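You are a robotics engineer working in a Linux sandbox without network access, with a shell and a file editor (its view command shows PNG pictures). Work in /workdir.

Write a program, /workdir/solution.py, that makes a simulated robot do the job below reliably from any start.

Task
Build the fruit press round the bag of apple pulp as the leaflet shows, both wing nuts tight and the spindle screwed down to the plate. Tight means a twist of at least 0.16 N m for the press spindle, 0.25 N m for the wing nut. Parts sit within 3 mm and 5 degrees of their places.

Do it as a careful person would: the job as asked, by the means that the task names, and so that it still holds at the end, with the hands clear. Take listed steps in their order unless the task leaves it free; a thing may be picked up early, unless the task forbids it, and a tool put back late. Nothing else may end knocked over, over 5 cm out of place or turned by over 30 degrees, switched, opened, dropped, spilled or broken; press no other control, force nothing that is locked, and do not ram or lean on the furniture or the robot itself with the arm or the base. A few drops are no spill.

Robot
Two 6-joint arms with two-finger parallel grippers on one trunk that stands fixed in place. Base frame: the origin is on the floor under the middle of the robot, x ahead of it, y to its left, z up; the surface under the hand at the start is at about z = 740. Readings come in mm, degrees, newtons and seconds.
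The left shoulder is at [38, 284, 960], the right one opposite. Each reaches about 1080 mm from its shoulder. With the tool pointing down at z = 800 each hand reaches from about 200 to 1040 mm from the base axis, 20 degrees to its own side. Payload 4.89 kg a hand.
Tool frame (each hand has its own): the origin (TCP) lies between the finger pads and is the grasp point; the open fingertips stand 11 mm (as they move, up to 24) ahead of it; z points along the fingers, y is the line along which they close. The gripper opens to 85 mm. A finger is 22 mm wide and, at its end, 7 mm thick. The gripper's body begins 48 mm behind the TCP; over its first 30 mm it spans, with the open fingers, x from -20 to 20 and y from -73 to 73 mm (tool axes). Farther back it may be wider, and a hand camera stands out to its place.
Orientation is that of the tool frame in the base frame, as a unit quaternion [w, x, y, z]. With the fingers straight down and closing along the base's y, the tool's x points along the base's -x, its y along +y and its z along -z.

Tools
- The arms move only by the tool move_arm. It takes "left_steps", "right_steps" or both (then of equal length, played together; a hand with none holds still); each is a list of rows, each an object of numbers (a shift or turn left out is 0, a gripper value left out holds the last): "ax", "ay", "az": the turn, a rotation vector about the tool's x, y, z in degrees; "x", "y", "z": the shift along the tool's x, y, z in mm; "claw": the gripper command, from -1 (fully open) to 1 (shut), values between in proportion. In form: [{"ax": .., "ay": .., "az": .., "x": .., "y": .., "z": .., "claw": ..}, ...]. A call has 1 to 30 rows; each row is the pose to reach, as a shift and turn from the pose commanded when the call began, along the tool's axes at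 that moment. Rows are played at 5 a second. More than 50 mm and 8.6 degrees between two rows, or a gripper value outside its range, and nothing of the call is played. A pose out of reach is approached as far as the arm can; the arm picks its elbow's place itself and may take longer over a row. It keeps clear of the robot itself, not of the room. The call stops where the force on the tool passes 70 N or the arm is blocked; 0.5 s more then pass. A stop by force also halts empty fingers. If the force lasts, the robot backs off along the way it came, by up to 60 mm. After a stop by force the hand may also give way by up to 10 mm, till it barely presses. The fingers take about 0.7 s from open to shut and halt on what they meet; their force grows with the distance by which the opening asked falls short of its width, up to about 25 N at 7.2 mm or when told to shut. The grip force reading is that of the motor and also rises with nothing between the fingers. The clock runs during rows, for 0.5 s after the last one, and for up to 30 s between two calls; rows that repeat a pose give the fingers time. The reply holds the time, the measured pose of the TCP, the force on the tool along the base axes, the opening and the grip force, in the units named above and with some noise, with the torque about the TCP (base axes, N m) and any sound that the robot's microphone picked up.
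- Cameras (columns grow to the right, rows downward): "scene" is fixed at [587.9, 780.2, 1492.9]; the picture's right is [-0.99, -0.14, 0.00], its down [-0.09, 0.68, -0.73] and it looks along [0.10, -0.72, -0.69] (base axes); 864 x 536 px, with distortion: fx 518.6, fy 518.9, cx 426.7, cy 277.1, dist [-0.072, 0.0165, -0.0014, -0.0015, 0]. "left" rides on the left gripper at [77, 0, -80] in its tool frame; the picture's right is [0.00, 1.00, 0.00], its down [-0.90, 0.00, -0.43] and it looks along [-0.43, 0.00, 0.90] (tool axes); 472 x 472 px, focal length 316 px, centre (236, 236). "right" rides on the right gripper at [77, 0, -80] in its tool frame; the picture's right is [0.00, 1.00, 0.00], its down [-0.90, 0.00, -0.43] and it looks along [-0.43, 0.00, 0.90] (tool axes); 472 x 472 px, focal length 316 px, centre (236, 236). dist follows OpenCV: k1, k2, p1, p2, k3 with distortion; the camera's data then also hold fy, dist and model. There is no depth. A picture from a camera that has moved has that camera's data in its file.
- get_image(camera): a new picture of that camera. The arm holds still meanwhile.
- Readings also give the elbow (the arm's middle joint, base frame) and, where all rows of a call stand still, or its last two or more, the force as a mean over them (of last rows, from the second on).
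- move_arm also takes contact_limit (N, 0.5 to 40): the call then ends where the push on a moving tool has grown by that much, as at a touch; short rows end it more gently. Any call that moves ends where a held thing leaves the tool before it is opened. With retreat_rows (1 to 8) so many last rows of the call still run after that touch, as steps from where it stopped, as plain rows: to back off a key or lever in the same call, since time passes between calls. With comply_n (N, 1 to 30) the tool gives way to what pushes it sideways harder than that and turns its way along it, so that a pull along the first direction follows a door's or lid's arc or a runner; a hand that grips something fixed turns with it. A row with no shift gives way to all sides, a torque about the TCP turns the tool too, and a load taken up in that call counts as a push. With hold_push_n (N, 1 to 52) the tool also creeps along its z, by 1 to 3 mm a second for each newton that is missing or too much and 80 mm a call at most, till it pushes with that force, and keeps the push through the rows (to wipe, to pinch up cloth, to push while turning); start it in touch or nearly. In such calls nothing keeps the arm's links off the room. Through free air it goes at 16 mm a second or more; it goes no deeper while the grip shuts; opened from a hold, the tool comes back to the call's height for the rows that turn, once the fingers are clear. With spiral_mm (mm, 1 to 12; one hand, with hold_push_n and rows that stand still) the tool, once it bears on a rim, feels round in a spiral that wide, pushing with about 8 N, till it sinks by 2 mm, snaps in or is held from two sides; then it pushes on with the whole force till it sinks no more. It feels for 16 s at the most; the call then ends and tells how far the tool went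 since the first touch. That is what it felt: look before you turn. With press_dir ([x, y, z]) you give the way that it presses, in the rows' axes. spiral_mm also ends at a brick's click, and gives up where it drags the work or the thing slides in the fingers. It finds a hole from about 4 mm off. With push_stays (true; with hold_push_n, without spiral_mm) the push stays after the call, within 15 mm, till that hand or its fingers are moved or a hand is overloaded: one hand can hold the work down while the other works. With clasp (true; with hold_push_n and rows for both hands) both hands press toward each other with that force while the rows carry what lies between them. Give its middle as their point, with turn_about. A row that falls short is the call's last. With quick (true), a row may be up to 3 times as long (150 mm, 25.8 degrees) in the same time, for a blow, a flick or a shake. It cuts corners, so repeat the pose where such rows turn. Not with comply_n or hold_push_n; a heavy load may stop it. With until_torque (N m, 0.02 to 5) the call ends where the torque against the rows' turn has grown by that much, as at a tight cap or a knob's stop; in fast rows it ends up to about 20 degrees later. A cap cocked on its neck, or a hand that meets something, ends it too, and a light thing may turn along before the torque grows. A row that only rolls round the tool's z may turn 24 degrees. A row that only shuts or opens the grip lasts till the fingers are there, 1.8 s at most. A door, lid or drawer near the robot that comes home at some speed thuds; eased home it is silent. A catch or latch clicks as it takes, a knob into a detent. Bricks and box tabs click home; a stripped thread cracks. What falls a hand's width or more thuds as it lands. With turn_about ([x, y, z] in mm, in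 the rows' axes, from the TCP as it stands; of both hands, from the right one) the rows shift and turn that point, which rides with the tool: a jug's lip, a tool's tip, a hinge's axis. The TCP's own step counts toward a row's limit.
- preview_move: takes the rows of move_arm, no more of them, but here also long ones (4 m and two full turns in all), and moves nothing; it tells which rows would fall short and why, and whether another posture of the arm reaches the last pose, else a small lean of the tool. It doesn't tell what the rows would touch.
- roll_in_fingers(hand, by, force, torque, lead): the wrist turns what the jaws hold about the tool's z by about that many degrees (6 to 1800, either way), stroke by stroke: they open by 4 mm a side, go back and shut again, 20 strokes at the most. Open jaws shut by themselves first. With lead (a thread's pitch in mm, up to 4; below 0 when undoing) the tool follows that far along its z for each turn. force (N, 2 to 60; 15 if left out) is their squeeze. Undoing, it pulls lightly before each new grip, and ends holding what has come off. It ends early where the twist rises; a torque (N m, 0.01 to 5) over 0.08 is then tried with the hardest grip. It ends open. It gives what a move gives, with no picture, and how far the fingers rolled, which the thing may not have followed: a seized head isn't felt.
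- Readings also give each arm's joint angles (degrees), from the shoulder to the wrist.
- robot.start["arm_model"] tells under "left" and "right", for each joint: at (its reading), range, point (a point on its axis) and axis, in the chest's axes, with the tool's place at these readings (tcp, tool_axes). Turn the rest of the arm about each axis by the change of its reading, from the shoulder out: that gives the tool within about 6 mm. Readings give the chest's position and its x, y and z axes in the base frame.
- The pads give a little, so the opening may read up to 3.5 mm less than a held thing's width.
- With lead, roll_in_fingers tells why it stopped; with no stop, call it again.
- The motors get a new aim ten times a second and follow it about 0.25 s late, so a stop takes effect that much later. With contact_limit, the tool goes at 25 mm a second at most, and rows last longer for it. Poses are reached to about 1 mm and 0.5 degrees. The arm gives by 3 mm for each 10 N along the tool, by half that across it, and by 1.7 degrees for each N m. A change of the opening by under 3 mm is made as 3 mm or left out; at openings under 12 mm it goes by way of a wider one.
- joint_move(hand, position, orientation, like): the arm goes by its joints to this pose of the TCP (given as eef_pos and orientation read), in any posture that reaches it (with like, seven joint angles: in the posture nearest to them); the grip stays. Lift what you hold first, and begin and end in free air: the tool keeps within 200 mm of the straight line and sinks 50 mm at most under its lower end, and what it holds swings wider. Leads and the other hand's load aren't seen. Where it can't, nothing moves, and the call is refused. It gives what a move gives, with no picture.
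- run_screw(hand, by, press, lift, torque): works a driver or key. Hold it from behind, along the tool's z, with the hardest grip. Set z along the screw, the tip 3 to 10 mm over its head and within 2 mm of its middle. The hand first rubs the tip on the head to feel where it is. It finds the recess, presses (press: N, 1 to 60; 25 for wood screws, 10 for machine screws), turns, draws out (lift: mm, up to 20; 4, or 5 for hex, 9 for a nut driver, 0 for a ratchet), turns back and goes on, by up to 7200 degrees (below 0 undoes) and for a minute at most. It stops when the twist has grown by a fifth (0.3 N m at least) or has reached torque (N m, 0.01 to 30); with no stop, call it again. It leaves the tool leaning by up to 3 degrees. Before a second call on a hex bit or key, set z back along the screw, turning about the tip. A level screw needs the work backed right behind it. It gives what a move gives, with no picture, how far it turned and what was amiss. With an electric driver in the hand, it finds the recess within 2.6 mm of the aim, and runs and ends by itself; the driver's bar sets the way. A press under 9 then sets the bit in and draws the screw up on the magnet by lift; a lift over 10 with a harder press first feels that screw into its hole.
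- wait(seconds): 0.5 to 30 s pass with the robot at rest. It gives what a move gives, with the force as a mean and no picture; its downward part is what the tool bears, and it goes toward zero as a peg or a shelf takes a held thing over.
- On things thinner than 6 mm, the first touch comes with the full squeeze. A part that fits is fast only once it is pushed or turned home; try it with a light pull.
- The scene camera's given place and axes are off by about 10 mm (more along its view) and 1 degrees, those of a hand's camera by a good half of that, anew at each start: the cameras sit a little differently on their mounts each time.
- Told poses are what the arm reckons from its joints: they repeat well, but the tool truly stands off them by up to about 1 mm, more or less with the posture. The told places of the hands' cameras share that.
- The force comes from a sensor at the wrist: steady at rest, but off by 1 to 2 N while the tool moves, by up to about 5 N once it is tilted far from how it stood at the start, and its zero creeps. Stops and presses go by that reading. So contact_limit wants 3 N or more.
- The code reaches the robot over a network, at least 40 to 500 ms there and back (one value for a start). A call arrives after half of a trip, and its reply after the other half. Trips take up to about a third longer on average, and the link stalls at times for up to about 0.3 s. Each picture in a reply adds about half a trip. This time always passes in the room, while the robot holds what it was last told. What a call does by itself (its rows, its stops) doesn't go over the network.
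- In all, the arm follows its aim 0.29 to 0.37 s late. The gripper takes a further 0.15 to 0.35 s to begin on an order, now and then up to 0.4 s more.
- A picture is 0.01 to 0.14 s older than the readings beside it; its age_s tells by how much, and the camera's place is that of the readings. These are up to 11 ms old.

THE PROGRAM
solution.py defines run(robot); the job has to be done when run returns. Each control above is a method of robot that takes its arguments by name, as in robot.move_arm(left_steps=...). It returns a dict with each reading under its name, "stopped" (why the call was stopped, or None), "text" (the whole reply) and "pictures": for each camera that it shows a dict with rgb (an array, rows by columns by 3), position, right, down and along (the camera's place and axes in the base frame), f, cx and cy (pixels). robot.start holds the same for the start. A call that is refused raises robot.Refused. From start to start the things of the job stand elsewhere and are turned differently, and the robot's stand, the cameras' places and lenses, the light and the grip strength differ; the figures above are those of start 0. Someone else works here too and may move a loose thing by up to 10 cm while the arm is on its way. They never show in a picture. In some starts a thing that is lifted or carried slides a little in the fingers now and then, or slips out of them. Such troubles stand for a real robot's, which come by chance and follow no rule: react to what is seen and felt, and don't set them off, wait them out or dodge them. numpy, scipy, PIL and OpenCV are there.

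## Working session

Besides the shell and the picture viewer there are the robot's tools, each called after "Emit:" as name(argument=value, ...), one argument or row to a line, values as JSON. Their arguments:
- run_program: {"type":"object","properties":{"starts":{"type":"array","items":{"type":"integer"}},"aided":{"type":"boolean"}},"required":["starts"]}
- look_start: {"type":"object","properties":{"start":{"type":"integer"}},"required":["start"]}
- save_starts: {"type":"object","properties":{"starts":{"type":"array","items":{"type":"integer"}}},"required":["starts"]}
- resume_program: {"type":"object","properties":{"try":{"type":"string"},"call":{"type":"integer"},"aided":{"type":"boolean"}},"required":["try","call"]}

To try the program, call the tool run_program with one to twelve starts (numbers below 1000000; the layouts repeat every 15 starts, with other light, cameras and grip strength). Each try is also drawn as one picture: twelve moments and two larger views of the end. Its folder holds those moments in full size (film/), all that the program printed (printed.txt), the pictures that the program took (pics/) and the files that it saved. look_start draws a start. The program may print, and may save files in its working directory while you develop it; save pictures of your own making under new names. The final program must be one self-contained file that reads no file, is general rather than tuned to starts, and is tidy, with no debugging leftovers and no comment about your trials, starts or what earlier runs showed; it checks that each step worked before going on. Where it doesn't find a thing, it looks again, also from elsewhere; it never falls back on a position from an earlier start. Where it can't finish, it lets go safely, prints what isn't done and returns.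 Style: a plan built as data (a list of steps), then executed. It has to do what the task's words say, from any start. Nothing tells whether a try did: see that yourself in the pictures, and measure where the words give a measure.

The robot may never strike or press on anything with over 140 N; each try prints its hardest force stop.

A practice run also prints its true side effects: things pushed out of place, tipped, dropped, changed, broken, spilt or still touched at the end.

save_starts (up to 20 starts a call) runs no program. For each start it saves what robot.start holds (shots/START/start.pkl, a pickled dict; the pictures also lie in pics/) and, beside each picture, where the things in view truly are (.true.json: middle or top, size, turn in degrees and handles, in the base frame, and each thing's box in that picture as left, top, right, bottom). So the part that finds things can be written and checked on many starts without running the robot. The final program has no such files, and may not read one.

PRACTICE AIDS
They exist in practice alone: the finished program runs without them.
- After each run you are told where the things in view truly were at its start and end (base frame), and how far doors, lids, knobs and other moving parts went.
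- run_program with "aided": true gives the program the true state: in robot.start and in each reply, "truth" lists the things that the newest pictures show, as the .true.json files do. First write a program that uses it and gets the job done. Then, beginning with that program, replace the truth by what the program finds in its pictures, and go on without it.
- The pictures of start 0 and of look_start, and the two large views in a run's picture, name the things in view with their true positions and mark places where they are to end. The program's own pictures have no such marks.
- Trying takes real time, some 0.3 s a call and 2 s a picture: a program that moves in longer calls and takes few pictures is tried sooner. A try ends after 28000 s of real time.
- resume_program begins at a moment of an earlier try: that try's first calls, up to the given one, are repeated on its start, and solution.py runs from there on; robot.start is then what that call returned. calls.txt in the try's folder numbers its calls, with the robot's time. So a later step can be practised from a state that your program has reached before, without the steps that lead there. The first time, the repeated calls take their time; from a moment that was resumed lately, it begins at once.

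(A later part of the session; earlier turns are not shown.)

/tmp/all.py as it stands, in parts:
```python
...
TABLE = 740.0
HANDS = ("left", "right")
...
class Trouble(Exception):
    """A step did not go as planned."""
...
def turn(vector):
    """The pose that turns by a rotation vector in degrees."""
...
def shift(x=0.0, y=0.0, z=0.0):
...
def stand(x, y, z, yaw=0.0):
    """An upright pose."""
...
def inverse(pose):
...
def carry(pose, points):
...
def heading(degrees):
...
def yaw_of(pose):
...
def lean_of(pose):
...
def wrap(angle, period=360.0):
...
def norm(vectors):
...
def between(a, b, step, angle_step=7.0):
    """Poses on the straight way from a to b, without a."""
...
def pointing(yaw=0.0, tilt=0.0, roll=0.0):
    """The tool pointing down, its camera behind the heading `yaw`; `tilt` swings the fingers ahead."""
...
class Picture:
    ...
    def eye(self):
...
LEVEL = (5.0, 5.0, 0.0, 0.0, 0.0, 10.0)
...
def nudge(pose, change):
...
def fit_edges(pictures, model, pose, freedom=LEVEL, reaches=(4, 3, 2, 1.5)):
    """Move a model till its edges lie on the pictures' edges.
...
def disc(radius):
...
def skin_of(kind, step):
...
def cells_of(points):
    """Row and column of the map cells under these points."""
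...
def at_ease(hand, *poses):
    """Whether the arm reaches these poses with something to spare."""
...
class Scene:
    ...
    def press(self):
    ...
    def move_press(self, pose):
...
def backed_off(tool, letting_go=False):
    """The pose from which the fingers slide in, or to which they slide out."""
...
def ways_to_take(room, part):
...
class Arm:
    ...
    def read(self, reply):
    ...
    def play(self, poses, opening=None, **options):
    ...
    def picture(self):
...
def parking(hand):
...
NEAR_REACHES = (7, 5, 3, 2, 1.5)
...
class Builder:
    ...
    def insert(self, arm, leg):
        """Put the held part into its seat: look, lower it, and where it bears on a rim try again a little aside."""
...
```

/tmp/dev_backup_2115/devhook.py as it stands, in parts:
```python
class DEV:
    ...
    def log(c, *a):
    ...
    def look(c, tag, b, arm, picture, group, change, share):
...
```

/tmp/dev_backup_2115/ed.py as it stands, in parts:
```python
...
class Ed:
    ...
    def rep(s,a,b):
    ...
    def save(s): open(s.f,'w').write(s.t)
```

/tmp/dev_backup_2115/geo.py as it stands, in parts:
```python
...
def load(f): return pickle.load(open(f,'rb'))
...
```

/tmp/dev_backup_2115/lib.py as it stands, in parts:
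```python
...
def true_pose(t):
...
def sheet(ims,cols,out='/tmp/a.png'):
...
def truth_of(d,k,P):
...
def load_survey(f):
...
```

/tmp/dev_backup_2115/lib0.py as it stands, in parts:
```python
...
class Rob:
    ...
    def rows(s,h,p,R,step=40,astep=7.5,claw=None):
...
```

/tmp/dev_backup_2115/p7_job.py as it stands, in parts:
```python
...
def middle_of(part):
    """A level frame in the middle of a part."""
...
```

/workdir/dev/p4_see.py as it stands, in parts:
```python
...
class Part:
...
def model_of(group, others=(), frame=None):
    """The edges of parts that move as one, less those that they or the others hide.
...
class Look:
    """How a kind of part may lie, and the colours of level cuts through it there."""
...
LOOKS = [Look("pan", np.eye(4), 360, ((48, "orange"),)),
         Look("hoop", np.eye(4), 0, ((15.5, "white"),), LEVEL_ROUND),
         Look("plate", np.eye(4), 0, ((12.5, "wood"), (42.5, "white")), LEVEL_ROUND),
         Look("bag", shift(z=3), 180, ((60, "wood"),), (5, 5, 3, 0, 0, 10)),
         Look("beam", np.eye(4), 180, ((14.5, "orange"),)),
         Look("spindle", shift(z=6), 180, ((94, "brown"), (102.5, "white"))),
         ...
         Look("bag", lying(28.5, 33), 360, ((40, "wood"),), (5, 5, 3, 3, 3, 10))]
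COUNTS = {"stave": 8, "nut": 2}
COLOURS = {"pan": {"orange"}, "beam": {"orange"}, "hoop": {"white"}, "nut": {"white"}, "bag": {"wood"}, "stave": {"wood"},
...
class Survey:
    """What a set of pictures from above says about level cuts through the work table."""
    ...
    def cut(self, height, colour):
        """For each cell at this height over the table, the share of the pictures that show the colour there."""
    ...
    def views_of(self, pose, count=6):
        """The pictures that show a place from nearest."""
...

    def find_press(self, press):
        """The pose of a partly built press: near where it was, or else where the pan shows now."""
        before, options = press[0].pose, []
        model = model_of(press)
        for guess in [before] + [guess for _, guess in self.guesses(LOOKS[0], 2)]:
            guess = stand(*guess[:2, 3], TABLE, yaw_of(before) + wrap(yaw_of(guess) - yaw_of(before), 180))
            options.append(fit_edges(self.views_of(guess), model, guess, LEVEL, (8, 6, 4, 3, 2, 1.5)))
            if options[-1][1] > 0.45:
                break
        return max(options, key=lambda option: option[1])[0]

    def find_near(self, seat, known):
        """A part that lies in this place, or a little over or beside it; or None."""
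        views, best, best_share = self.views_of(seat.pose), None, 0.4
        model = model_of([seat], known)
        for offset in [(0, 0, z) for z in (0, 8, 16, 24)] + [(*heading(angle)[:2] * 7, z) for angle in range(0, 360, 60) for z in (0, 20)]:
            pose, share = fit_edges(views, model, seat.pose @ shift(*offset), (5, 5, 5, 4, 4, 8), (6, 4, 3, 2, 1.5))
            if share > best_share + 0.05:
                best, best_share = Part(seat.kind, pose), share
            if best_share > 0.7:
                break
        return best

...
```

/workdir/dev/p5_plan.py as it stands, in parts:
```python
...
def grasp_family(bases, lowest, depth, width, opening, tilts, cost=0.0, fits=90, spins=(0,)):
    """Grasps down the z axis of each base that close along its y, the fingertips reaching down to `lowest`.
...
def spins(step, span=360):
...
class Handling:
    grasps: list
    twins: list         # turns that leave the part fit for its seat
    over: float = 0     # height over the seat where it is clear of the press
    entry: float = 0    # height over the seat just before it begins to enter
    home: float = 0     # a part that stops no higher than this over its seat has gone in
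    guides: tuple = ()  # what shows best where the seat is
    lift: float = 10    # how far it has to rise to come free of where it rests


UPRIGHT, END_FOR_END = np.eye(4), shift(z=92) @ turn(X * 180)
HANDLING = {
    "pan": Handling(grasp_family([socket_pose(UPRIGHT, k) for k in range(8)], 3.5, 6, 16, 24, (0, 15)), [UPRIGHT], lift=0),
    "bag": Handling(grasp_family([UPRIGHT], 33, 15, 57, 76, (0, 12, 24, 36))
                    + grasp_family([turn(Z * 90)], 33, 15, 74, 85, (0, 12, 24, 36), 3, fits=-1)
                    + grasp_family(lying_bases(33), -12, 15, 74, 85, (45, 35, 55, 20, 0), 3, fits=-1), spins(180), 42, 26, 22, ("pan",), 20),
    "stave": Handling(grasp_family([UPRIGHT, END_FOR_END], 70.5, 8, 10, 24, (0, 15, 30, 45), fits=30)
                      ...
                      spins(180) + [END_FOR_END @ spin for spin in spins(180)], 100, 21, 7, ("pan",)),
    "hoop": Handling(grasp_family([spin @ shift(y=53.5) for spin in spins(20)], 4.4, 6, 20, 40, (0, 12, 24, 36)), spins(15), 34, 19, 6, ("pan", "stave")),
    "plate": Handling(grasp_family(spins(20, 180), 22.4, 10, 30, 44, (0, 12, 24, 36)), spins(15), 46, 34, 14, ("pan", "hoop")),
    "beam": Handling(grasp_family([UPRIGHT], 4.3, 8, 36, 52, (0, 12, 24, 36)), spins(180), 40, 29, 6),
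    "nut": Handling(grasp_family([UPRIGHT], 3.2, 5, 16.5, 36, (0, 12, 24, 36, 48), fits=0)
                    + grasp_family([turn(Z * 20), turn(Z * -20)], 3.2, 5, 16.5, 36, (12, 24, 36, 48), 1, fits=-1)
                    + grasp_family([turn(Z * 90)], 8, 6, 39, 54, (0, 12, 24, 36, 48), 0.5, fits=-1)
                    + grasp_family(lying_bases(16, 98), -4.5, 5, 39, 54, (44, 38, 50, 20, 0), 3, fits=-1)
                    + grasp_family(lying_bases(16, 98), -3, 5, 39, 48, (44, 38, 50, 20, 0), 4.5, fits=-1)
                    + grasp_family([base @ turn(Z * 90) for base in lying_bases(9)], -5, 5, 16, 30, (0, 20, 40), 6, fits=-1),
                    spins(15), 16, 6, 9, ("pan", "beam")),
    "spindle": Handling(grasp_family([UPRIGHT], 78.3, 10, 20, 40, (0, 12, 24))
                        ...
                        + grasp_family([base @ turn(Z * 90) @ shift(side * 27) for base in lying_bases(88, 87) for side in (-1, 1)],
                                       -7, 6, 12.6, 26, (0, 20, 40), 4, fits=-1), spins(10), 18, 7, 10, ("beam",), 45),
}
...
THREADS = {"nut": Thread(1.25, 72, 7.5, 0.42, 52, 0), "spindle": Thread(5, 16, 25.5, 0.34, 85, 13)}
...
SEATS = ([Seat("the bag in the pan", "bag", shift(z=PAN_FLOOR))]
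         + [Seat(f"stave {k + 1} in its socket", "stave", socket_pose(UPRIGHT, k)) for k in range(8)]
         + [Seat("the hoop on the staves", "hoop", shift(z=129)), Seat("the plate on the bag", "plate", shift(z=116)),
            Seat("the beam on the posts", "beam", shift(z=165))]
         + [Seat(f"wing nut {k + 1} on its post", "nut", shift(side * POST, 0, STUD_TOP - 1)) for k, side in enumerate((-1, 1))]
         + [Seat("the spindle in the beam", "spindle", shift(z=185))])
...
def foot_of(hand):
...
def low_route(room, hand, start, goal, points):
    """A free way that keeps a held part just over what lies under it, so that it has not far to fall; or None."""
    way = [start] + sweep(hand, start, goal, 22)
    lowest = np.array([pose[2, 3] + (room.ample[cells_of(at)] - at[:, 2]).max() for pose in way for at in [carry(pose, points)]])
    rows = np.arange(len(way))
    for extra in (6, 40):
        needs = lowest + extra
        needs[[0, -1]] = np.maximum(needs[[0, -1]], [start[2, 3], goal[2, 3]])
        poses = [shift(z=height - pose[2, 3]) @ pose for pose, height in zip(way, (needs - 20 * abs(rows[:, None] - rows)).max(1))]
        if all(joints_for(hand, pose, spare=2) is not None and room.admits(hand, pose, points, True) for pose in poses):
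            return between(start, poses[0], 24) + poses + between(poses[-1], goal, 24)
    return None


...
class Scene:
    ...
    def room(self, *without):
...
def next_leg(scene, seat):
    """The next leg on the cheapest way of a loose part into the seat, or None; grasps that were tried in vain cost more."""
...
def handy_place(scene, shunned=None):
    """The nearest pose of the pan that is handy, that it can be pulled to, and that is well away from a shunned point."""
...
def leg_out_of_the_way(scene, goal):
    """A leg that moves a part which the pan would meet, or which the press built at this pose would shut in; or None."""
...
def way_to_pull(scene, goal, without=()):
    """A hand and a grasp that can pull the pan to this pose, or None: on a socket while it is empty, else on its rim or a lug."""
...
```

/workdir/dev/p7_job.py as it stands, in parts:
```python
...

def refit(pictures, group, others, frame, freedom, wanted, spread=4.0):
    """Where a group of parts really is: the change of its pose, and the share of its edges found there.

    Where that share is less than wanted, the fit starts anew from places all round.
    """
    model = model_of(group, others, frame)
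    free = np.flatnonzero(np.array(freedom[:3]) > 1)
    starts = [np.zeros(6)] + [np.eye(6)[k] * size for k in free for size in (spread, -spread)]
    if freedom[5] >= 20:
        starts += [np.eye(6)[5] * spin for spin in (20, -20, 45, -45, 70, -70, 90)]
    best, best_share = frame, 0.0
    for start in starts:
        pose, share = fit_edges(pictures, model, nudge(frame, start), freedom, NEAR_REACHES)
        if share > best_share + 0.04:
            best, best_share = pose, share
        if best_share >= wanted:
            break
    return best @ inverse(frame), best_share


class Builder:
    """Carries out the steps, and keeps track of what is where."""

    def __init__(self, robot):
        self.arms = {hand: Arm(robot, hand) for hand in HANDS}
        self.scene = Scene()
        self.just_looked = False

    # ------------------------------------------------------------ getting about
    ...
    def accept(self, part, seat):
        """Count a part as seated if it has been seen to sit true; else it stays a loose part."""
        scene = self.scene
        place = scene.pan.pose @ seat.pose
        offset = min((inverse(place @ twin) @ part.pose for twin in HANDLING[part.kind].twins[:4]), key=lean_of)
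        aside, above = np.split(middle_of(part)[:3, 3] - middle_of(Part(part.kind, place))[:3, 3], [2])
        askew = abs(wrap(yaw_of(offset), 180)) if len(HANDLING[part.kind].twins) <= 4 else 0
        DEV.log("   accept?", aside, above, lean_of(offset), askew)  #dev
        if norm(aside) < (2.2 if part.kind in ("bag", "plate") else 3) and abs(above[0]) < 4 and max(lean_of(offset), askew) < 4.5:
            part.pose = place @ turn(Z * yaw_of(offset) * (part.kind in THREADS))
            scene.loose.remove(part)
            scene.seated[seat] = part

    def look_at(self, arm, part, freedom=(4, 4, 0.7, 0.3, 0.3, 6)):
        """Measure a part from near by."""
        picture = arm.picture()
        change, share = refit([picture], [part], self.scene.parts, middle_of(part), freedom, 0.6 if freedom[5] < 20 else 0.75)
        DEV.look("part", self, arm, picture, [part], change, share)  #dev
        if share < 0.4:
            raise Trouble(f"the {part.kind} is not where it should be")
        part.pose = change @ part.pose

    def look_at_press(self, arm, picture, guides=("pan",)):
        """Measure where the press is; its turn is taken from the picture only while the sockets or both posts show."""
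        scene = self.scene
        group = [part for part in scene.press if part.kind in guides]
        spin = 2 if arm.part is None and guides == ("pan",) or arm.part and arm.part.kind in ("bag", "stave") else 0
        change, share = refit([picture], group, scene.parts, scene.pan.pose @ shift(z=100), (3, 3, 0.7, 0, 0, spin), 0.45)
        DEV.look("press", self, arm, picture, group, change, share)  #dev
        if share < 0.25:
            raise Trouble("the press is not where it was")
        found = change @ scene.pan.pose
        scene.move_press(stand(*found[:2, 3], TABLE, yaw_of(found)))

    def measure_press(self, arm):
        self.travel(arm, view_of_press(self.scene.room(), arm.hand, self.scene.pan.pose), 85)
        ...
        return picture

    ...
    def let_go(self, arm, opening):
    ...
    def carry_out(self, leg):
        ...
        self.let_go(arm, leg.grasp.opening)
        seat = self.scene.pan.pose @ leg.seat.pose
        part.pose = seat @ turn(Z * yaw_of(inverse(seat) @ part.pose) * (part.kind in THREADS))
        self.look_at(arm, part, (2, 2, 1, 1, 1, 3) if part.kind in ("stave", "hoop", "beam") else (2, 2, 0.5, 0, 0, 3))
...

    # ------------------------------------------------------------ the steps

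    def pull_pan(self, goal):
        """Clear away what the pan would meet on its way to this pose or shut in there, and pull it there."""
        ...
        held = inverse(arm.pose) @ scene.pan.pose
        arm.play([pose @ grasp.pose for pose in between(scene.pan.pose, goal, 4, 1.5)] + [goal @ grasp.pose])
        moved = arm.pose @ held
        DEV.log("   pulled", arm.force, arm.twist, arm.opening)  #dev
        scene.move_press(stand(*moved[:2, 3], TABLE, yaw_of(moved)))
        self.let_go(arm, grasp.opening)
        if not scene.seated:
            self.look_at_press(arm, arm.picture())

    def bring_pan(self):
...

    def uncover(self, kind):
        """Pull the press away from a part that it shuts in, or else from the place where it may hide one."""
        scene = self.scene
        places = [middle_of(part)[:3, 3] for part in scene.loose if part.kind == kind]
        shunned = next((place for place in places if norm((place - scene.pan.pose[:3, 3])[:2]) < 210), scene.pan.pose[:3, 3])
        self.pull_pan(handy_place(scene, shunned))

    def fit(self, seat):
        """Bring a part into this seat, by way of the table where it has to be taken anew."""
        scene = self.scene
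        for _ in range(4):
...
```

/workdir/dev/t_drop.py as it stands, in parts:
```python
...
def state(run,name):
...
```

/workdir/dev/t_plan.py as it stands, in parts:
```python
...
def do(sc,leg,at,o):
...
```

```bash
cd /workdir/dev; python - <<'E'
from ed import Ed
e=Ed('p4_see.py')
e.cut('    def find_press(self, press):','    def find_near(','''    def find_press(self, press):
        """The pose of a partly built press: near where it was, or else where the hoop on it or the pan shows now."""
        before, model, options = press[0].pose, model_of(press), []
        yaw = yaw_of(before)

        def guesses():
            yield before
            if any(part.kind == "hoop" for part in press):
                for (_, guess), spin in itertools.product(self.guesses(SEATED_HOOP, 1), (0, 8, -8, 16, -16, 24, -24)):
                    yield stand(*guess[:3, 3], yaw + spin)
            for _, guess in self.guesses(LOOKS[0], 5):
                yield stand(*guess[:3, 3], yaw + wrap(yaw_of(guess) - yaw, 180))

        for guess in guesses():
            options.append(fit_edges(self.views_of(guess), model, guess, LEVEL, (8, 6, 4, 3, 2, 1.5)))
            if options[-1][1] > 0.45:
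                break
        return max(options, key=lambda option: option[1])[0]

''')
e.rep('COUNTS = {"stave": 8','SEATED_HOOP = Look("hoop", shift(z=129), 0, ((144.5, "white"),))\nCOUNTS = {"stave": 8').save()
E
cd ..; cat dev/ed.py; cat > /tmp/w4.py <<'E'
import sys; sys.path.insert(0,'/workdir/dev'); from lib import *
cv2.setNumThreads(1)
for n in (136,161,186,211):
    P,parts,T,ns=load_survey(f'/workdir/runs/026_start21/looks/{n}_survey.pkl'); S=Survey(P); press=parts[:1+ns]
    t=[t for t in T if t['name']=='press pan'][-1]; true=true_pose(t)[1]
    ch=shift(30,-50)@press[0].pose@turn(Z*13)@inverse(press[0].pose)
    for p in press: p.pose=ch@p.pose
    t0=time.time(); f=S.find_press(press); print(n,f[:2,3]-true[:2,3],yaw_of(f)-yaw_of(true),time.time()-t0)
E
OMP_NUM_THREADS=1 python /tmp/w4.py
cat > /tmp/w5.py <<'E'
import sys; sys.path.insert(0,'/workdir/dev'); from lib import *
cv2.setNumThreads(1)
for f in sorted(glob.glob('/workdir/runs/02[46]_start*/looks/*_press.pkl')):
    d=pickle.load(open(f,'rb'))
    if d['share']>0.56: continue
    d=load(f); parts=[Part(*q) for q in d['parts']]; group=[parts[i] for i in d['group']]; pan=parts[0]
    t,e=truth_of(d,'pan',pan.pose)
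    if t is None: continue
    frame=pan.pose@shift(z=100); model=model_of(group,parts,frame); spin=2 if len(group)==1 and group[0].kind=='pan' else 0; o=[]
    for st in [np.zeros(6)]+[np.eye(6)[k]*s for k in (0,1) for s in (4,-4)]:
        pose,share=fit_edges([d['pic']],model,nudge(frame,st),(3,3,.7,0,0,spin),NEAR_REACHES); o.append(f"{share:.2f}/{norm(truth_of(d,'pan',pose@inverse(frame)@pan.pose)[1][:2]):.1f}")
    print(f.split('/')[3][2:],d['n'],[g.kind[0] for g in group][-1],round(d['opening']),f'prior {norm(e[:2]):.1f} y{wrap(yaw_of(pan.pose)-t["yaw"]):.0f}',*o)
E
OMP_NUM_THREADS=1 python /tmp/w5.py
```

```text
import sys
class Ed:
    def __init__(s,f): s.f='/workdir/dev/'+f; s.t=open(s.f).read()
    def rep(s,a,b):
        assert s.t.count(a)==1,(s.t.count(a),a); s.t=s.t.replace(a,b); return s
    def cut(s,a,b,new):
        i=s.t.index(a); j=s.t.index(b,i+1) if b else len(s.t); s.t=s.t[:i]+new+s.t[j:]; return s
    def save(s): open(s.f,'w').write(s.t)
136 [-0.29 -0.64] -0.5481831908380173 9.218486070632935
161 [ 0.48 -1.57] -0.5283289058218514 18.338598251342773
186 [1.07 0.09] 0.2707032564624967 9.486222267150879
211 [0.81 0.26] 0.2647092667988886 9.838088989257812
4_start0 77 b 16 prior 0.4 y0 0.51/2.4 0.55/1.7 0.52/3.0 0.29/4.4 0.53/2.7
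4_start0 78 b 16 prior 2.4 y0 0.54/2.7 0.56/1.9 0.56/3.3 0.40/1.5 0.55/3.4
4_start0 80 b 52 prior 2.9 y0 0.50/1.5 0.46/6.0 0.63/3.1 0.53/1.4 0.35/4.8
4_start13 72 s 22 prior 1.0 y0 0.59/0.5 0.58/0.4 0.32/3.6 0.54/0.9 0.58/0.5
4_start13 73 s 22 prior 0.5 y0 0.63/0.8 0.30/1.8 0.36/3.7 0.50/1.1 0.64/0.8
4_start16 26 p 24 prior 7.8 y-1 0.09/8.9 0.12/9.8 0.27/3.7 0.28/3.3 0.15/10.8
4_start16 28 p 57 prior 3.7 y-0 0.54/1.7 0.53/1.8 0.53/1.6 0.84/1.4 0.13/6.3
4_start16 29 p 57 prior 1.7 y2 0.52/1.7 0.52/1.7 0.52/1.7 0.77/1.4 0.39/2.1
4_start16 63 p 10 prior 2.6 y-1 0.55/1.4 0.24/6.8 0.55/1.4 0.51/3.2 0.24/5.6
4_start16 64 p 10 prior 1.4 y-0 0.50/1.1 0.51/1.1 0.53/1.0 0.52/1.1 0.55/0.8
4_start16 67 s 22 prior 1.1 y0 0.56/1.4 0.25/4.6 0.31/1.8 0.57/1.4 0.55/1.3
4_start16 68 s 22 prior 1.7 y0 0.59/1.1 0.23/4.9 0.22/2.1 0.56/1.1 0.51/0.7
4_start16 72 h 30 prior 0.2 y0 0.56/0.3 0.54/0.3 0.55/0.2 0.45/1.1 0.36/1.0
4_start16 83 b 16 prior 1.3 y-0 0.48/1.1 0.53/1.8 0.51/1.3 0.22/4.9 0.27/5.5
4_start18 69 h 30 prior 2.1 y-0 0.53/2.1 0.52/2.0 0.49/2.3 0.48/2.9 0.18/2.7
4_start18 95 b 12 prior 1.4 y-0 0.55/1.4 0.38/2.9 0.51/1.3 0.15/4.4 0.57/1.3
4_start18 96 b 12 prior 1.4 y-0 0.52/1.4 0.37/3.3 0.49/3.3 0.51/1.4 0.25/1.2
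4_start19 140 s 21 prior 1.2 y-0 0.58/1.2 0.60/1.3 0.58/1.2 0.39/1.0 0.58/1.2
4_start2 90 b 16 prior 1.2 y1 0.44/1.3 0.49/1.4 0.54/1.8 0.45/1.0 0.40/1.8
4_start21 64 s 22 prior 0.3 y0 0.65/1.0 0.59/1.0 0.50/1.3 0.39/1.9 0.66/1.0
4_start21 86 b 16 prior 0.8 y-0 0.48/1.1 0.39/5.2 0.49/1.2 0.43/1.3 0.46/1.1
4_start21 87 b 16 prior 1.1 y-0 0.52/1.4 0.47/0.3 0.52/1.5 0.50/1.5 0.35/2.0
4_start22 70 s 21 prior 1.4 y0 0.49/1.7 0.34/2.3 0.49/2.1 0.48/2.0 0.32/1.9
4_start22 71 s 21 prior 1.6 y0 0.49/2.3 0.33/2.4 0.31/4.8 0.48/2.3 0.39/1.0
4_start23 28 p 24 prior 16.9 y-13 0.24/16.1 0.15/14.7 0.18/17.4 0.22/19.2 0.15/15.2
4_start23 121 b 20 prior 2.0 y0 0.54/1.4 0.52/5.2 0.58/2.9 0.54/1.4 0.32/7.2
4_start5 92 s 22 prior 1.2 y0 0.66/1.0 0.66/1.0 0.33/3.7 0.66/1.0 0.66/1.0
4_start5 124 b 85 prior 0.9 y-0 0.56/0.4 0.53/2.0 0.56/0.3 0.55/0.4 0.35/2.5
6_start13 90 b 17 prior 1.5 y1 0.54/1.4 0.53/1.6 0.53/2.2 0.28/7.5 0.59/1.3
6_start13 91 b 17 prior 1.4 y1 0.49/1.8 0.57/0.4 0.47/2.2 0.49/1.8 0.54/2.0
6_start14 147 b 12 prior 2.1 y0 0.53/1.9 0.54/4.1 0.59/2.0 0.26/5.7 0.60/1.3
6_start14 149 b 85 prior 1.9 y0 0.41/1.1 0.40/1.7 0.42/1.1 0.37/2.2 0.42/1.0
6_start16 26 p 24 prior 14.7 y-11 0.08/14.3 0.11/13.6 0.10/17.1 0.13/11.5 0.06/17.1
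6_start16 52 p 24 prior 10.5 y-9 0.14/11.6 0.11/10.4 0.11/12.5 0.26/3.7 0.14/13.1
6_start16 53 p 24 prior 3.7 y-7 0.55/0.4 0.44/1.4 0.25/4.0 0.55/0.5 0.11/5.6
6_start16 54 p 24 prior 8.4 y-8 0.11/9.8 0.10/7.9 0.06/8.6 0.33/0.7 0.12/12.7
6_start16 55 p 24 prior 0.7 y-7 0.31/0.7 0.14/1.9 0.30/3.6 0.28/0.6 0.19/4.9
6_start16 56 p 24 prior 8.2 y-14 0.16/6.3 0.11/5.1 0.20/11.0 0.09/10.8 0.15/3.7
6_start16 82 p 24 prior 4.8 y-5 0.28/5.3 0.19/4.3 0.18/6.0 0.43/3.5 0.30/1.2
6_start16 119 p 10 prior 1.3 y0 0.53/1.2 0.51/1.3 0.52/1.2 0.59/1.5 0.50/1.1
6_start16 123 s 21 prior 0.4 y1 0.51/0.9 0.52/0.9 0.43/0.1 0.48/1.7 0.52/0.9
6_start16 129 p 85 prior 0.4 y1 0.55/1.0 0.55/1.0 0.55/1.0 0.56/1.0 0.32/1.6
6_start16 157 p 85 prior 2.1 y0 0.45/1.3 0.37/5.7 0.49/1.3 0.46/1.3 0.45/1.2
6_start17 26 p 24 prior 15.5 y-8 0.17/16.0 0.23/11.6 0.19/19.6 0.16/15.9 0.11/15.2
6_start17 52 p 24 prior 1.5 y-0 0.53/0.7 0.56/0.7 0.67/0.2 0.66/1.7 0.27/1.8
6_start17 94 s 22 prior 1.6 y1 0.52/0.7 0.35/3.9 0.49/0.7 0.24/4.4 0.54/0.6
6_start17 95 s 22 prior 0.7 y1 0.56/0.3 0.26/4.0 0.35/1.1 0.25/4.4 0.46/0.6
6_start19 68 s 21 prior 1.0 y-0 0.55/1.0 0.37/4.0 0.55/0.8 0.51/1.0 0.49/1.0
6_start19 69 s 21 prior 1.0 y-0 0.51/1.2 0.33/3.1 0.37/2.3 0.53/1.5 0.46/0.8
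6_start19 72 h 29 prior 1.2 y-0 0.44/0.8 0.45/1.6 0.34/2.9 0.22/3.9 0.46/1.5
6_start20 91 b 52 prior 1.9 y-0 0.51/2.2 0.51/2.2 0.55/3.4 0.49/2.3 0.30/4.1
6_start20 98 b 85 prior 1.9 y-0 0.52/2.0 0.52/2.0 0.35/5.6 0.51/2.0 0.55/1.9
6_start21 84 b 16 prior 1.3 y-0 0.46/0.7 0.46/4.5 0.39/0.2 0.24/3.7 0.47/0.7
6_start21 85 b 16 prior 0.7 y-0 0.42/0.2 0.47/4.0 0.38/0.3 0.49/0.4 0.35/1.9
6_start21 187 p 85 prior 24.2 y3 0.19/25.5 0.17/27.3 0.18/21.3 0.21/23.8 0.16/26.2
6_start21 212 p 85 prior 24.0 y3 0.20/22.9 0.19/26.3 0.20/20.7 0.23/19.8 0.20/27.0
6_start21 237 p 85 prior 24.2 y4 0.21/25.9 0.22/25.4 0.22/21.0 0.16/23.6 0.19/27.1
6_start23 28 p 24 prior 16.0 y-13 0.29/15.3 0.14/13.9 0.18/19.7 0.22/19.2 0.18/14.5
6_start23 30 p 57 prior 15.3 y-12 0.09/15.5 0.06/14.8 0.09/18.0 0.08/16.1 0.07/13.7
6_start23 95 s 21 prior 0.6 y0 0.46/0.5 0.36/1.9 0.42/0.8 0.48/0.5 0.44/2.2
6_start23 96 s 21 prior 0.5 y0 0.49/0.7 0.28/3.8 0.42/0.8 0.50/0.8 0.45/1.9
6_start23 110 b 16 prior 0.3 y0 0.45/1.4 0.46/1.4 0.42/4.7 0.52/1.2 0.44/1.4
6_start23 111 b 16 prior 1.4 y0 0.45/0.8 0.42/1.7 0.45/2.4 0.51/0.7 0.43/1.0
6_start23 129 b 85 prior 1.1 y0 0.52/0.7 0.52/0.8 0.50/0.5 0.55/1.3 0.56/1.0
6_start24 143 b 52 prior 2.1 y0 0.55/2.0 0.56/3.1 0.63/2.4 0.59/2.5 0.56/2.0
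6_start25 142 b 17 prior 0.8 y-0 0.56/1.0 0.51/2.8 0.52/1.8 0.23/3.6 0.33/0.8
6_start26 88 s 20 prior 0.6 y-1 0.52/0.6 0.40/1.8 0.23/2.9 0.57/0.9 0.35/0.1
6_start26 89 s 20 prior 0.6 y-1 0.49/0.8 0.32/4.5 0.40/3.5 0.55/1.4 0.47/0.3
```

```bash
cd /workdir/dev; python - <<'E'
from ed import Ed
e=Ed('p7_job.py')
e.cut('def refit(','class Builder:','''def refit(pictures, group, others, frame, freedom, wanted, margin=0.04, guesses=()):
    """Where a group of parts really is: the change of its pose, and the share of its edges found there.

    Where that share is less than wanted, the fit starts anew from the guesses and from places all round;
    what it finds there has to be better by the margin.
    """
    model = model_of(group, others, frame)
    free = np.flatnonzero(np.array(freedom[:3]) > 1)
    offsets = [np.zeros(6)] + [np.eye(6)[k] * size for k in free for size in (4, -4)]
    if freedom[5] >= 20:
        offsets += [np.eye(6)[5] * spin for spin in (20, -20, 45, -45, 70, -70, 90)]
    best, best_share = frame, 0.0
    for offset, guess in itertools.product(offsets, [frame, *guesses]):
        pose, share = fit_edges(pictures, model, nudge(guess, offset), freedom, NEAR_REACHES)
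        if share > best_share + margin or share > best_share and best_share < 0.35:
            best, best_share = pose, share
        if best_share >= wanted:
            break
    return best @ inverse(frame), best_share


''')
e.cut('    def look_at_press(','    def measure_press(','''    def look_at_press(self, arm, picture, guides=("pan",), pivot=None):
        """Measure where the press is, which may have swung about a pivot.

        Its turn is taken from the picture only while the sockets or both posts show.
        """
        scene = self.scene
        group, frame = [part for part in scene.press if part.kind in guides], scene.pan.pose @ shift(z=100)
        spin = 2 if arm.part is None and guides == ("pan",) or arm.part and arm.part.kind in ("bag", "stave") else 0
        swung = [] if pivot is None else [shift(*pivot) @ turn(Z * angle) @ shift(*-pivot) @ frame for angle in (5, -5, 10, -10, 15, -15, 20, -20)]
        change, share = refit([picture], group, scene.parts, frame, (3, 3, 0.7, 0, 0, spin), 0.6, 0.15, swung)
        DEV.look("press", self, arm, picture, group, change, share)  #dev
        if share < (0.4 if swung else 0.3):
            raise Trouble("the press is not where it was")
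        found = change @ scene.pan.pose
        scene.move_press(stand(*found[:2, 3], TABLE, yaw_of(found)))

''')
e.rep('''        arm.play([pose @ grasp.pose for pose in between(scene.pan.pose, goal, 4, 1.5)] + [goal @ grasp.pose])
        moved = arm.pose @ held
        DEV.log("   pulled", arm.force, arm.twist, arm.opening)  #dev
        scene.move_press(stand(*moved[:2, 3], TABLE, yaw_of(moved)))
        self.let_go(arm, grasp.opening)
        if not scene.seated:
            self.look_at_press(arm, arm.picture())
''','''        arm.play([pose @ grasp.pose for pose in between(scene.pan.pose, goal, 4, 1.5)] + [goal @ grasp.pose])
        moved, pivot = arm.pose @ held, arm.pose[:3, 3]
        DEV.log("   pulled", arm.force, arm.twist, arm.opening)  #dev
        scene.move_press(stand(*moved[:2, 3], TABLE, yaw_of(moved)))
        self.let_go(arm, grasp.opening)
        if not scene.seated:
            self.look_at_press(arm, arm.picture(), pivot=pivot)
''')
e.save()
E
cd ..; cat > /tmp/w6.py <<'E'
import sys; sys.path.insert(0,'/workdir/dev'); from lib import *
cv2.setNumThreads(1)
for f in ['024_start16/looks/026','024_start23/looks/028','026_start16/looks/026','026_start16/looks/052','026_start16/looks/054','026_start16/looks/056','026_start16/looks/082','026_start17/looks/026','026_start23/looks/028','026_start19/looks/028','026_start27/looks/026']:
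    d=load(f'/workdir/runs/{f}_press.pkl'); parts=[Part(*q) for q in d['parts']]; pan=parts[0]; frame=pan.pose@shift(z=100); pivot=carry(d['tool'],28*Z)
    swung=[shift(*pivot) @ turn(Z * angle) @ shift(*-pivot) @ frame for angle in (5, -5, 10, -10, 15, -15, 20, -20)]
    t0=time.time(); ch,s=refit([d['pic']],[pan],parts,frame,(3,3,.7,0,0,2),.6,.15,swung); t,e=truth_of(d,'pan',ch@pan.pose); print(f,round(s,2),e,round(wrap(yaw_of(ch@pan.pose)-t['yaw']),1),round(time.time()-t0,1))
E
OMP_NUM_THREADS=1 python /tmp/w6.py
```

```text
024_start16/looks/026 0.36 [ 0.78 -1.46  0.52] 3.3 3.3
024_start23/looks/028 0.65 [-1.93 -0.27 -0.48] -0.4 0.2
026_start16/looks/026 0.67 [ 0.07 -0.47  0.43] -0.0 0.9
026_start16/looks/052 0.67 [-0.2  -0.23  0.11] -0.6 0.1
026_start16/looks/054 0.73 [ 0.16 -0.99  0.17] -0.4 0.1
026_start16/looks/056 0.53 [0.63 0.75 0.58] -0.7 2.6
026_start16/looks/082 0.55 [0.59 0.62 0.42] -0.0 2.8
026_start17/looks/026 0.56 [0.26 0.17 0.63] 0.2 2.7
026_start23/looks/028 0.67 [-0.88 -0.32 -0.44] -0.0 0.2
026_start19/looks/028 0.69 [-0.74  0.68 -0.24] 0.4 0.1
026_start27/looks/026 0.68 [-0.65 -0.84  0.44] -0.1 0.6
```

```bash
cd /workdir/dev; python - <<'E'
from ed import Ed
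e=Ed('p7_job.py')
e.rep('''        """Count a part as seated if it has been seen to sit true; else it stays a loose part."""''','''        """Count a part as seated if it has been seen to sit true, and tell so; else it stays a loose part."""''')
e.rep('''        if norm(aside) < (2.2 if part.kind in ("bag", "plate") else 3) and abs(above[0]) < 4 and max(lean_of(offset), askew) < 4.5:
''','''        if norm(aside) < HANDLING[part.kind].aside and abs(above[0]) < 4 and max(lean_of(offset), askew) < 4.5:
''')
e.rep('''            scene.seated[seat] = part

''','''            scene.seated[seat] = part
        return seat in scene.seated

    def check_seat(self, arm, part, seat):
        """Look whether a part that was just let go sits true; if it seems not to, measure the press anew and look again."""
        place = self.scene.pan.pose @ seat.pose
        part.pose = place @ turn(Z * yaw_of(inverse(place) @ part.pose) * (part.kind in THREADS))
        freedom = (2, 2, 1, 1, 1, 3) if part.kind in ("stave", "hoop", "beam") else (2, 2, 0.5, 0, 0, 3)
        self.look_at(arm, part, freedom)
        if not self.accept(part, seat):
            self.measure_press(arm)
            self.look_at(arm, part, freedom)
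            self.accept(part, seat)

''')
e.cut('        seat = self.scene.pan.pose @ leg.seat.pose\n','    # ------------------------------------------------------------ the steps','        self.check_seat(arm, part, leg.seat)\n\n')
e.cut('    def uncover(','    def fit(','''    def uncover(self, kind):
        """Pull the press away from a part that it shuts in or may hide, or else back within reach."""
        scene = self.scene
        middle = scene.pan.pose[:3, 3]
        places = [middle_of(part)[:3, 3] for part in scene.loose if part.kind == kind] or [middle]
        scene.tried[kind] += 1
        if scene.tried[kind] <= 3:
            self.pull_pan(handy_place(scene, next((place for place in places if norm((place - middle)[:2]) < 210), None)))

''')
e.save()
e=Ed('p5_plan.py')
e.rep('''    lift: float = 10    # how far it has to rise to come free of where it rests
''','''    lift: float = 10    # how far it has to rise to come free of where it rests
    aside: float = 3    # a part that is seen no farther than this beside its seat is in it
''')
e.rep('spins(180), 42, 26, 22, ("pan",), 20),','spins(180), 42, 26, 22, ("pan",), 20, 2.2),')
e.rep('46, 34, 14, ("pan", "hoop")),','46, 34, 14, ("pan", "hoop"), aside=2.2),')
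e.rep('16, 6, 9, ("pan", "beam")),','16, 6, 9, ("pan", "beam"), aside=5),')
e.rep('18, 7, 10, ("beam",), 45),','18, 7, 10, ("beam",), 45, 5),')
e.save()
E
cd ..; cat > dev/t_moved.py <<'E'
"""planner when someone moves the part that is fetched by 50..100 mm; python t_moved.py SEED PART(0/1)"""
import sys; a_=sys.argv[1:]; sys.argv=sys.argv[:1]; exec(open('/workdir/dev/t_drop.py').read())
rng=np.random.default_rng(int(a_[0])); n=bad=0
for run in sorted(glob.glob('/workdir/runs/026_start*'))[int(a_[1])::2]+['/workdir/runs/024_start0','/workdir/runs/024_start18','/workdir/runs/024_start22'][int(a_[1])::2]:
  run=run.split('/')[-1]
  for name in ('put the bag','put stave 3','put stave 8','put the hoop','put the plate','put the beam','put wing nut 1','put wing nut 2')*2:
    sc,d=state(run,name); seat=next(s for s in SEATS if s not in sc.seated); leg=next_leg(sc,seat)
    if leg is None: print(run,name,'no leg to begin with'); continue
    part=leg.part; room=sc.room(part); P0=part.pose
    for _ in range(200):
        part.pose=shift(*heading(rng.uniform(0,360))*rng.uniform(50,100))@P0; pts=carry(part.pose,skin_of(part.kind,5))
        if lean_of(P0)<5: part.pose[2,3]=TABLE
        if cv2.dilate(room.heights,disc(3))[cells_of(pts)].max()==0 and sc.table[cells_of(pts)].all(): break
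    else: continue
    o=[]; at={h:parking(h) for h in HANDS}; xy=part.pose[:2,3].copy(); unc=0; n+=1
    try:
        for _ in range(12):
            if part in sc.seated.values(): break
            seat=next(s for s in SEATS if s not in sc.seated); leg=next_leg(sc,seat)
            if leg: do(sc,leg,at,o); continue
            if unc or norm(middle_of(part)[:2,3]-sc.pan.pose[:2,3])>210: o.append('NONE'); break
            unc=1; goal=handy_place(sc,middle_of(part)[:3,3])
            while (leg:=leg_out_of_the_way(sc,goal)): do(sc,leg,at,o)
            h,g=way_to_pull(sc,goal); o.append(f'PULL{h[0]}w{g.width} {(goal-sc.pan.pose)[:2,3]}'); sc.move_press(goal)
    except Trouble as e: o.append('FAIL '+str(e))
    if part not in sc.seated.values() or unc: bad+=part not in sc.seated.values(); print(run[4:],name,P0[:2,3].round(),'->',xy.round(),'reach',round(min(norm(foot_of(h)[:2]-xy) for h in HANDS)),*o,flush=True)
print('cases',n,'failed',bad)
E
OMP_NUM_THREADS=1 timeout 570 python dev/t_moved.py 0 0 > /tmp/o0 2>&1 & OMP_NUM_THREADS=1 timeout 570 python dev/t_moved.py 0 1 > /tmp/o1 2>&1; wait; cat /tmp/o0 /tmp/o1 | cut -c1-200
```

```text
start16 put the beam [ 647. -142.] -> [ 699. -155.] reach 692 NONE
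start16 put the beam [ 647. -142.] -> [ 686. -180.] reach 670 NONE
start21 put wing nut 2 [1056. -371.] -> [1137. -334.] reach 1081 NONE
start24 put stave 8 [646. 291.] -> [698. 281.] reach 653 PULLrw9 [-30. -70.] staL45>(690,310) staL
start26 put the hoop [1065.  403.] -> [1129.  469.] reach 1071 NONE
start22 put the plate [1026. -266.] -> [1102. -226.] reach 1059 NONE
cases 128 failed 5
start14 put the plate [1031. -157.] -> [1081. -216.] reach 1041 NONE
start14 put the plate [1031. -157.] -> [1119. -201.] reach 1081 NONE
start20 put the plate [ 963. -177.] -> [1052. -180.] reach 1020 NONE
start23 put wing nut 2 [1043. -425.] -> [1088. -402.] reach 1029 NONE
start25 put stave 3 [691. 335.] -> [732. 263.] reach 691 staL staL staL staL38/52>(915,340) staL plaL>(915,355) PULLrw9 [ -40. -130.] staL22>(825,235) staL
start27 put wing nut 2 [1029. -165.] -> [ 974. -184.] reach 944 NONE
start18 put the plate [1021. -171.] -> [1098. -220.] reach 1057 NONE
cases 112 failed 6
```

```bash
cd /workdir; cat > /tmp/w7.py <<'E'
import sys; sys.argv=sys.argv[:1]; exec(open('/workdir/dev/t_drop.py').read())
for tl in (24,36,48,54,60,66,70):
    o=[]
    for z in (755,775,800):
        r=900
        while at_ease('left',shift(60+r,420,z)@pointing(0,tl)) or at_ease('left',shift(60+r,420,z)@pointing(-8,tl)) or at_ease('left',shift(60+r,420,z)@pointing(8,tl)): r+=2
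        o.append(r)
    print(tl,o)
for run,name,xy in (('026_start16','put the beam',(699,-155)),('026_start27','put wing nut 2',(974,-184)),('026_start20','put the plate',(1052,-180)),('026_start23','put wing nut 2',(1088,-402)),('026_start26','put the hoop',(1129,469))):
    sc,d=state(run,name); seat=next(s for s in SEATS if s not in sc.seated); part=next_leg(sc,seat).part; part.pose[:2,3]=xy; room=sc.room(part)
    takes=ways_to_take(room,part); reach=[(h,g) for g in HANDLING[part.kind].grasps for h in HANDS if at_ease(h,part.pose@g.pose,backed_off(part.pose@g.pose))]
    print(run,name,'takes',len(takes),'reachable',len(reach),'yaw',round(yaw_of(part.pose)))
    im=cv2.applyColorMap(np.uint8(np.clip(sc.room().heights*3,0,255)),cv2.COLORMAP_JET)[::-1,::-1]; cv2.imwrite(f'/tmp/h_{run}.png',im)
sheet([cv2.imread(f)[:,180:950] for f in sorted(glob.glob('/tmp/h_026*.png'))][:4],2)
E
OMP_NUM_THREADS=1 python /tmp/w7.py; cat dev/p3_parts.py | sed -n 62,110p
```

```text
24 [1004, 1004, 1004]
36 [1036, 1038, 1038]
48 [1054, 1056, 1060]
54 [1058, 1060, 1064]
60 [1058, 1062, 1066]
66 [1054, 1058, 1064]
70 [1048, 1054, 1060]
026_start16 put the beam takes 0 reachable 24 yaw 77
026_start27 put wing nut 2 takes 0 reachable 19 yaw 26
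026_start20 put the plate takes 0 reachable 4 yaw 0
026_start23 put wing nut 2 takes 0 reachable 6 yaw 171
026_start26 put the hoop takes 0 reachable 0 yaw 0


def lathe(profile, pose=np.eye(4), oval=1.0, bore=0.0):
    """A body of revolution from (radius, height) pairs."""
    sides = 48 if profile[0][0] > 12 else 24
    rings = [heading(np.arange(sides) * 360 / sides) * [radius, radius * oval, 0] + height * Z for radius, height in profile]
    return Solid(carry(pose, np.vstack(rings)), bore)


def wing(side):
    return Solid([(side * x, y, z) for x, z in ((7, 2), (10.8, 5), (18.5, 12.2), (19.2, 16), (18.5, 20), (16, 19.7), (7, 11.5)) for y in (-1.9, 1.9)], step=2)


POST, STUD_TOP = 100.5, 189.0
SHAPES = {
    "pan": [lathe([(PAN_RADIUS - 4, 44), (PAN_RADIUS, 61.5)], bore=PAN_RADIUS - 4), lathe([(PAN_RADIUS - 4, 44), (PAN_RADIUS - 4, PAN_FLOOR)]),
            box((-114, -82), (-13, 13), (40, 50)), box((82, 114), (-13, 13), (40, 50)), box((-12, 12), (-106, -80), (44, 58))]
    + [lathe([(7, 50), (7, 165)], shift(side * POST)) for side in (-1, 1)]
    + [lathe([(4, 165), (4, STUD_TOP)], shift(side * POST)) for side in (-1, 1)],
    "bag": [lathe([(31, 0), (36, 7), (37, 16), (37, 46), (35, 57), (28, 66)], oval=0.77)],
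    "stave": [box((-14.7, 14.7), (-4.85, 4.85), (0.3, 91.7))],
    "hoop": [lathe([(64.5, 0), (61.5, 16)], bore=45.5)],
    "plate": [lathe([(41, 0), (41, 13)]), lathe([(15, 13), (15, 41.5), (13.5, 43)])],
    "beam": [box((-115, 115), (-12, 12), (0, 15)), lathe([(18, 0), (18, 22)], bore=6.25)],
    "nut": [lathe([(8.8, 0), (7.65, 11.8)], bore=4.1), wing(-1), wing(1)],
    "spindle": [lathe([(5.7, 0), (5.7, 36)]), lathe([(5.7, 36), (5.7, 78.5)]), lathe([(9.9, 78.5), (9.9, 95.3), (8, 97.5)]),
                lathe([(3.9, -43.7), (5.6, -43), (6.3, -41.3), (6.3, 41.3), (5.6, 43), (3.9, 43.7)], shift(z=88) @ turn(Y * 90))],
}


def finger_tip(opening):
    """How far the fingertips stand ahead of the TCP."""
    return float(np.interp(opening, [0, 30, 60, 85], [24, 23.6, 18.8, 11]))


@functools.lru_cache(maxsize=None)
def finger_solids(opening):
    tip, face = finger_tip(opening), opening / 2
    solids = []
    for side in (-1, 1):
        layers = [[(8, face, face + 7, tip), (11, face, face + 10, tip - 5), (11, face, face + 14, tip - 12), (11, face, face + 16, tip - 38)],
                  [(14, face + 6, face + 22, tip - 37), (20, face + 3, face + 33, tip - 46), (20, 8, 56 + 0.22 * opening, -58), (20, 8, 56 + 0.22 * opening, -90)]]
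        for layer in layers:
            solids.append(Solid([(sign * x, side * y, z) for x, *ys, z in layer for y in ys for sign in (-1, 1)], step=99))
    return solids


HAND_SOLIDS = [box((-20, 20), (-40, 40), (-100, -48)), lathe([(42, -230), (42, -88)]),
               box((68, 102), (-17, 17), (-117, -79)), box((30, 90), (-12, 12), (-135, -100)), box((-55, -30), (-20, 20), (-119, -82))]
```

View /tmp/a.png

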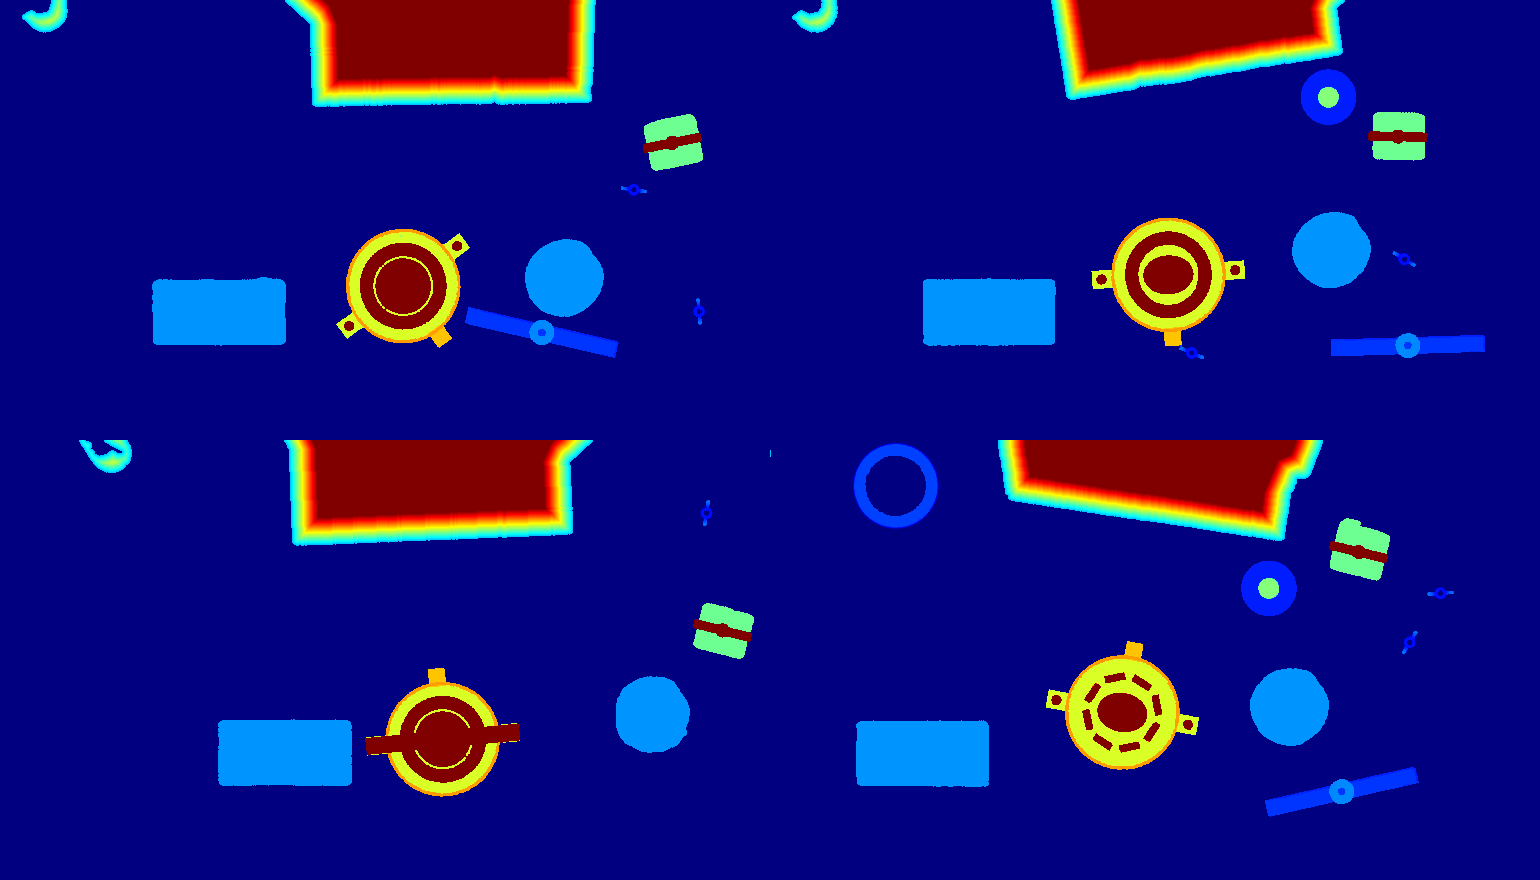

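```bash
cd /workdir/dev; python - <<'E'
from ed import Ed
e=Ed('p5_plan.py')
e.rep('4.4, 6, 20, 40, (0, 12, 24, 36)), spins(15)','4.4, 6, 20, 40, (0, 12, 24, 36, 48), fits=36), spins(15)')
e.rep('''    "plate": Handling(grasp_family(spins(20, 180), 22.4, 10, 30, 44, (0, 12, 24, 36)), spins(15), 46, 34, 14, ("pan", "hoop"), aside=2.2),
    "beam": Handling(grasp_family([UPRIGHT], 4.3, 8, 36, 52, (0, 12, 24, 36)), spins(180), 40, 29, 6),
''','''    "plate": Handling(grasp_family(spins(12, 180), 22.4, 10, 30, 44, (0, 12, 24, 36, 48), fits=36), spins(15), 46, 34, 14, ("pan", "hoop"), aside=2.2),
    "beam": Handling(grasp_family([UPRIGHT], 4.3, 8, 36, 52, (0, 12, 24, 36))
                     + grasp_family([shift(side * 32) for side in (-1, 1)], 3.2, 6, 24, 33, (0, 20, 40), 3, fits=-1)
                     + grasp_family(spins(30, 180)[1:], 16.8, 4, 36, 48, (0, 20), 5, fits=-1), spins(180), 40, 29, 6),
''')
e.rep('''                    + grasp_family([turn(Z * 20), turn(Z * -20)], 3.2, 5, 16.5, 36, (12, 24, 36, 48), 1, fits=-1)
''','''                    + grasp_family([turn(Z * 20), turn(Z * -20)], 3.2, 5, 16.5, 36, (12, 24, 36, 48), 1, fits=-1)
                    + grasp_family([turn(Z * angle) for angle in (0, 20, -20)], 3.2, 5, 16.5, 26, (0, 12, 24, 36, 48, 58), 2.5, fits=-1)
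                    + grasp_family([turn(Z * angle) for angle in (-45, 45)], 3.2, 5, 16.5, 50, (12, 24, 36, 48), 4, fits=-1, spins=(-45, 45))
''') if 0 else None
e.rep('''                    + grasp_family([turn(Z * 20), turn(Z * -20)], 3.2, 5, 16.5, 36, (12, 24, 36, 48), 1, fits=-1)
''','''                    + grasp_family([turn(Z * 20), turn(Z * -20)], 3.2, 5, 16.5, 36, (12, 24, 36, 48), 1, fits=-1)
                    + grasp_family([turn(Z * angle) for angle in (0, 20, -20)], 3.2, 5, 16.5, 27, (0, 12, 24, 36, 48, 58), 2.5, fits=-1)
                    + grasp_family([UPRIGHT], 3.2, 5, 16.5, 50, (12, 24, 36, 48), 4, -1, (-45, 45))
''')
e.rep('(needs - 20 * abs(rows[:, None] - rows))','(needs - 36 * abs(rows[:, None] - rows))')
e.save()
E
cd ..; OMP_NUM_THREADS=1 timeout 570 python dev/t_moved.py 0 0 > /tmp/o0 2>&1 & OMP_NUM_THREADS=1 timeout 570 python dev/t_moved.py 0 1 > /tmp/o1 2>&1; wait; cat /tmp/o0 /tmp/o1 | cut -c1-200
```

```text
start21 put wing nut 2 [1056. -371.] -> [1137. -334.] reach 1081 NONE
start24 put stave 8 [646. 291.] -> [698. 281.] reach 653 PULLrw9 [-30. -70.] staL45>(690,310) staL
start22 put the plate [1026. -266.] -> [1102. -226.] reach 1059 NONE
cases 128 failed 2
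start14 put the plate [1031. -157.] -> [1119. -201.] reach 1081 NONE
start20 put the plate [ 963. -177.] -> [1052. -180.] reach 1020 NONE
start23 put wing nut 2 [1043. -425.] -> [1088. -402.] reach 1029 NONE
start25 put stave 3 [691. 335.] -> [732. 263.] reach 691 staL staL staL staL38/52>(915,340) staL plaL>(915,355) PULLrw9 [ -40. -130.] staL22>(825,235) staL
start27 put wing nut 2 [1029. -165.] -> [ 974. -184.] reach 944 NONE
start18 put the plate [1021. -171.] -> [1098. -220.] reach 1057 NONE
cases 112 failed 5
```

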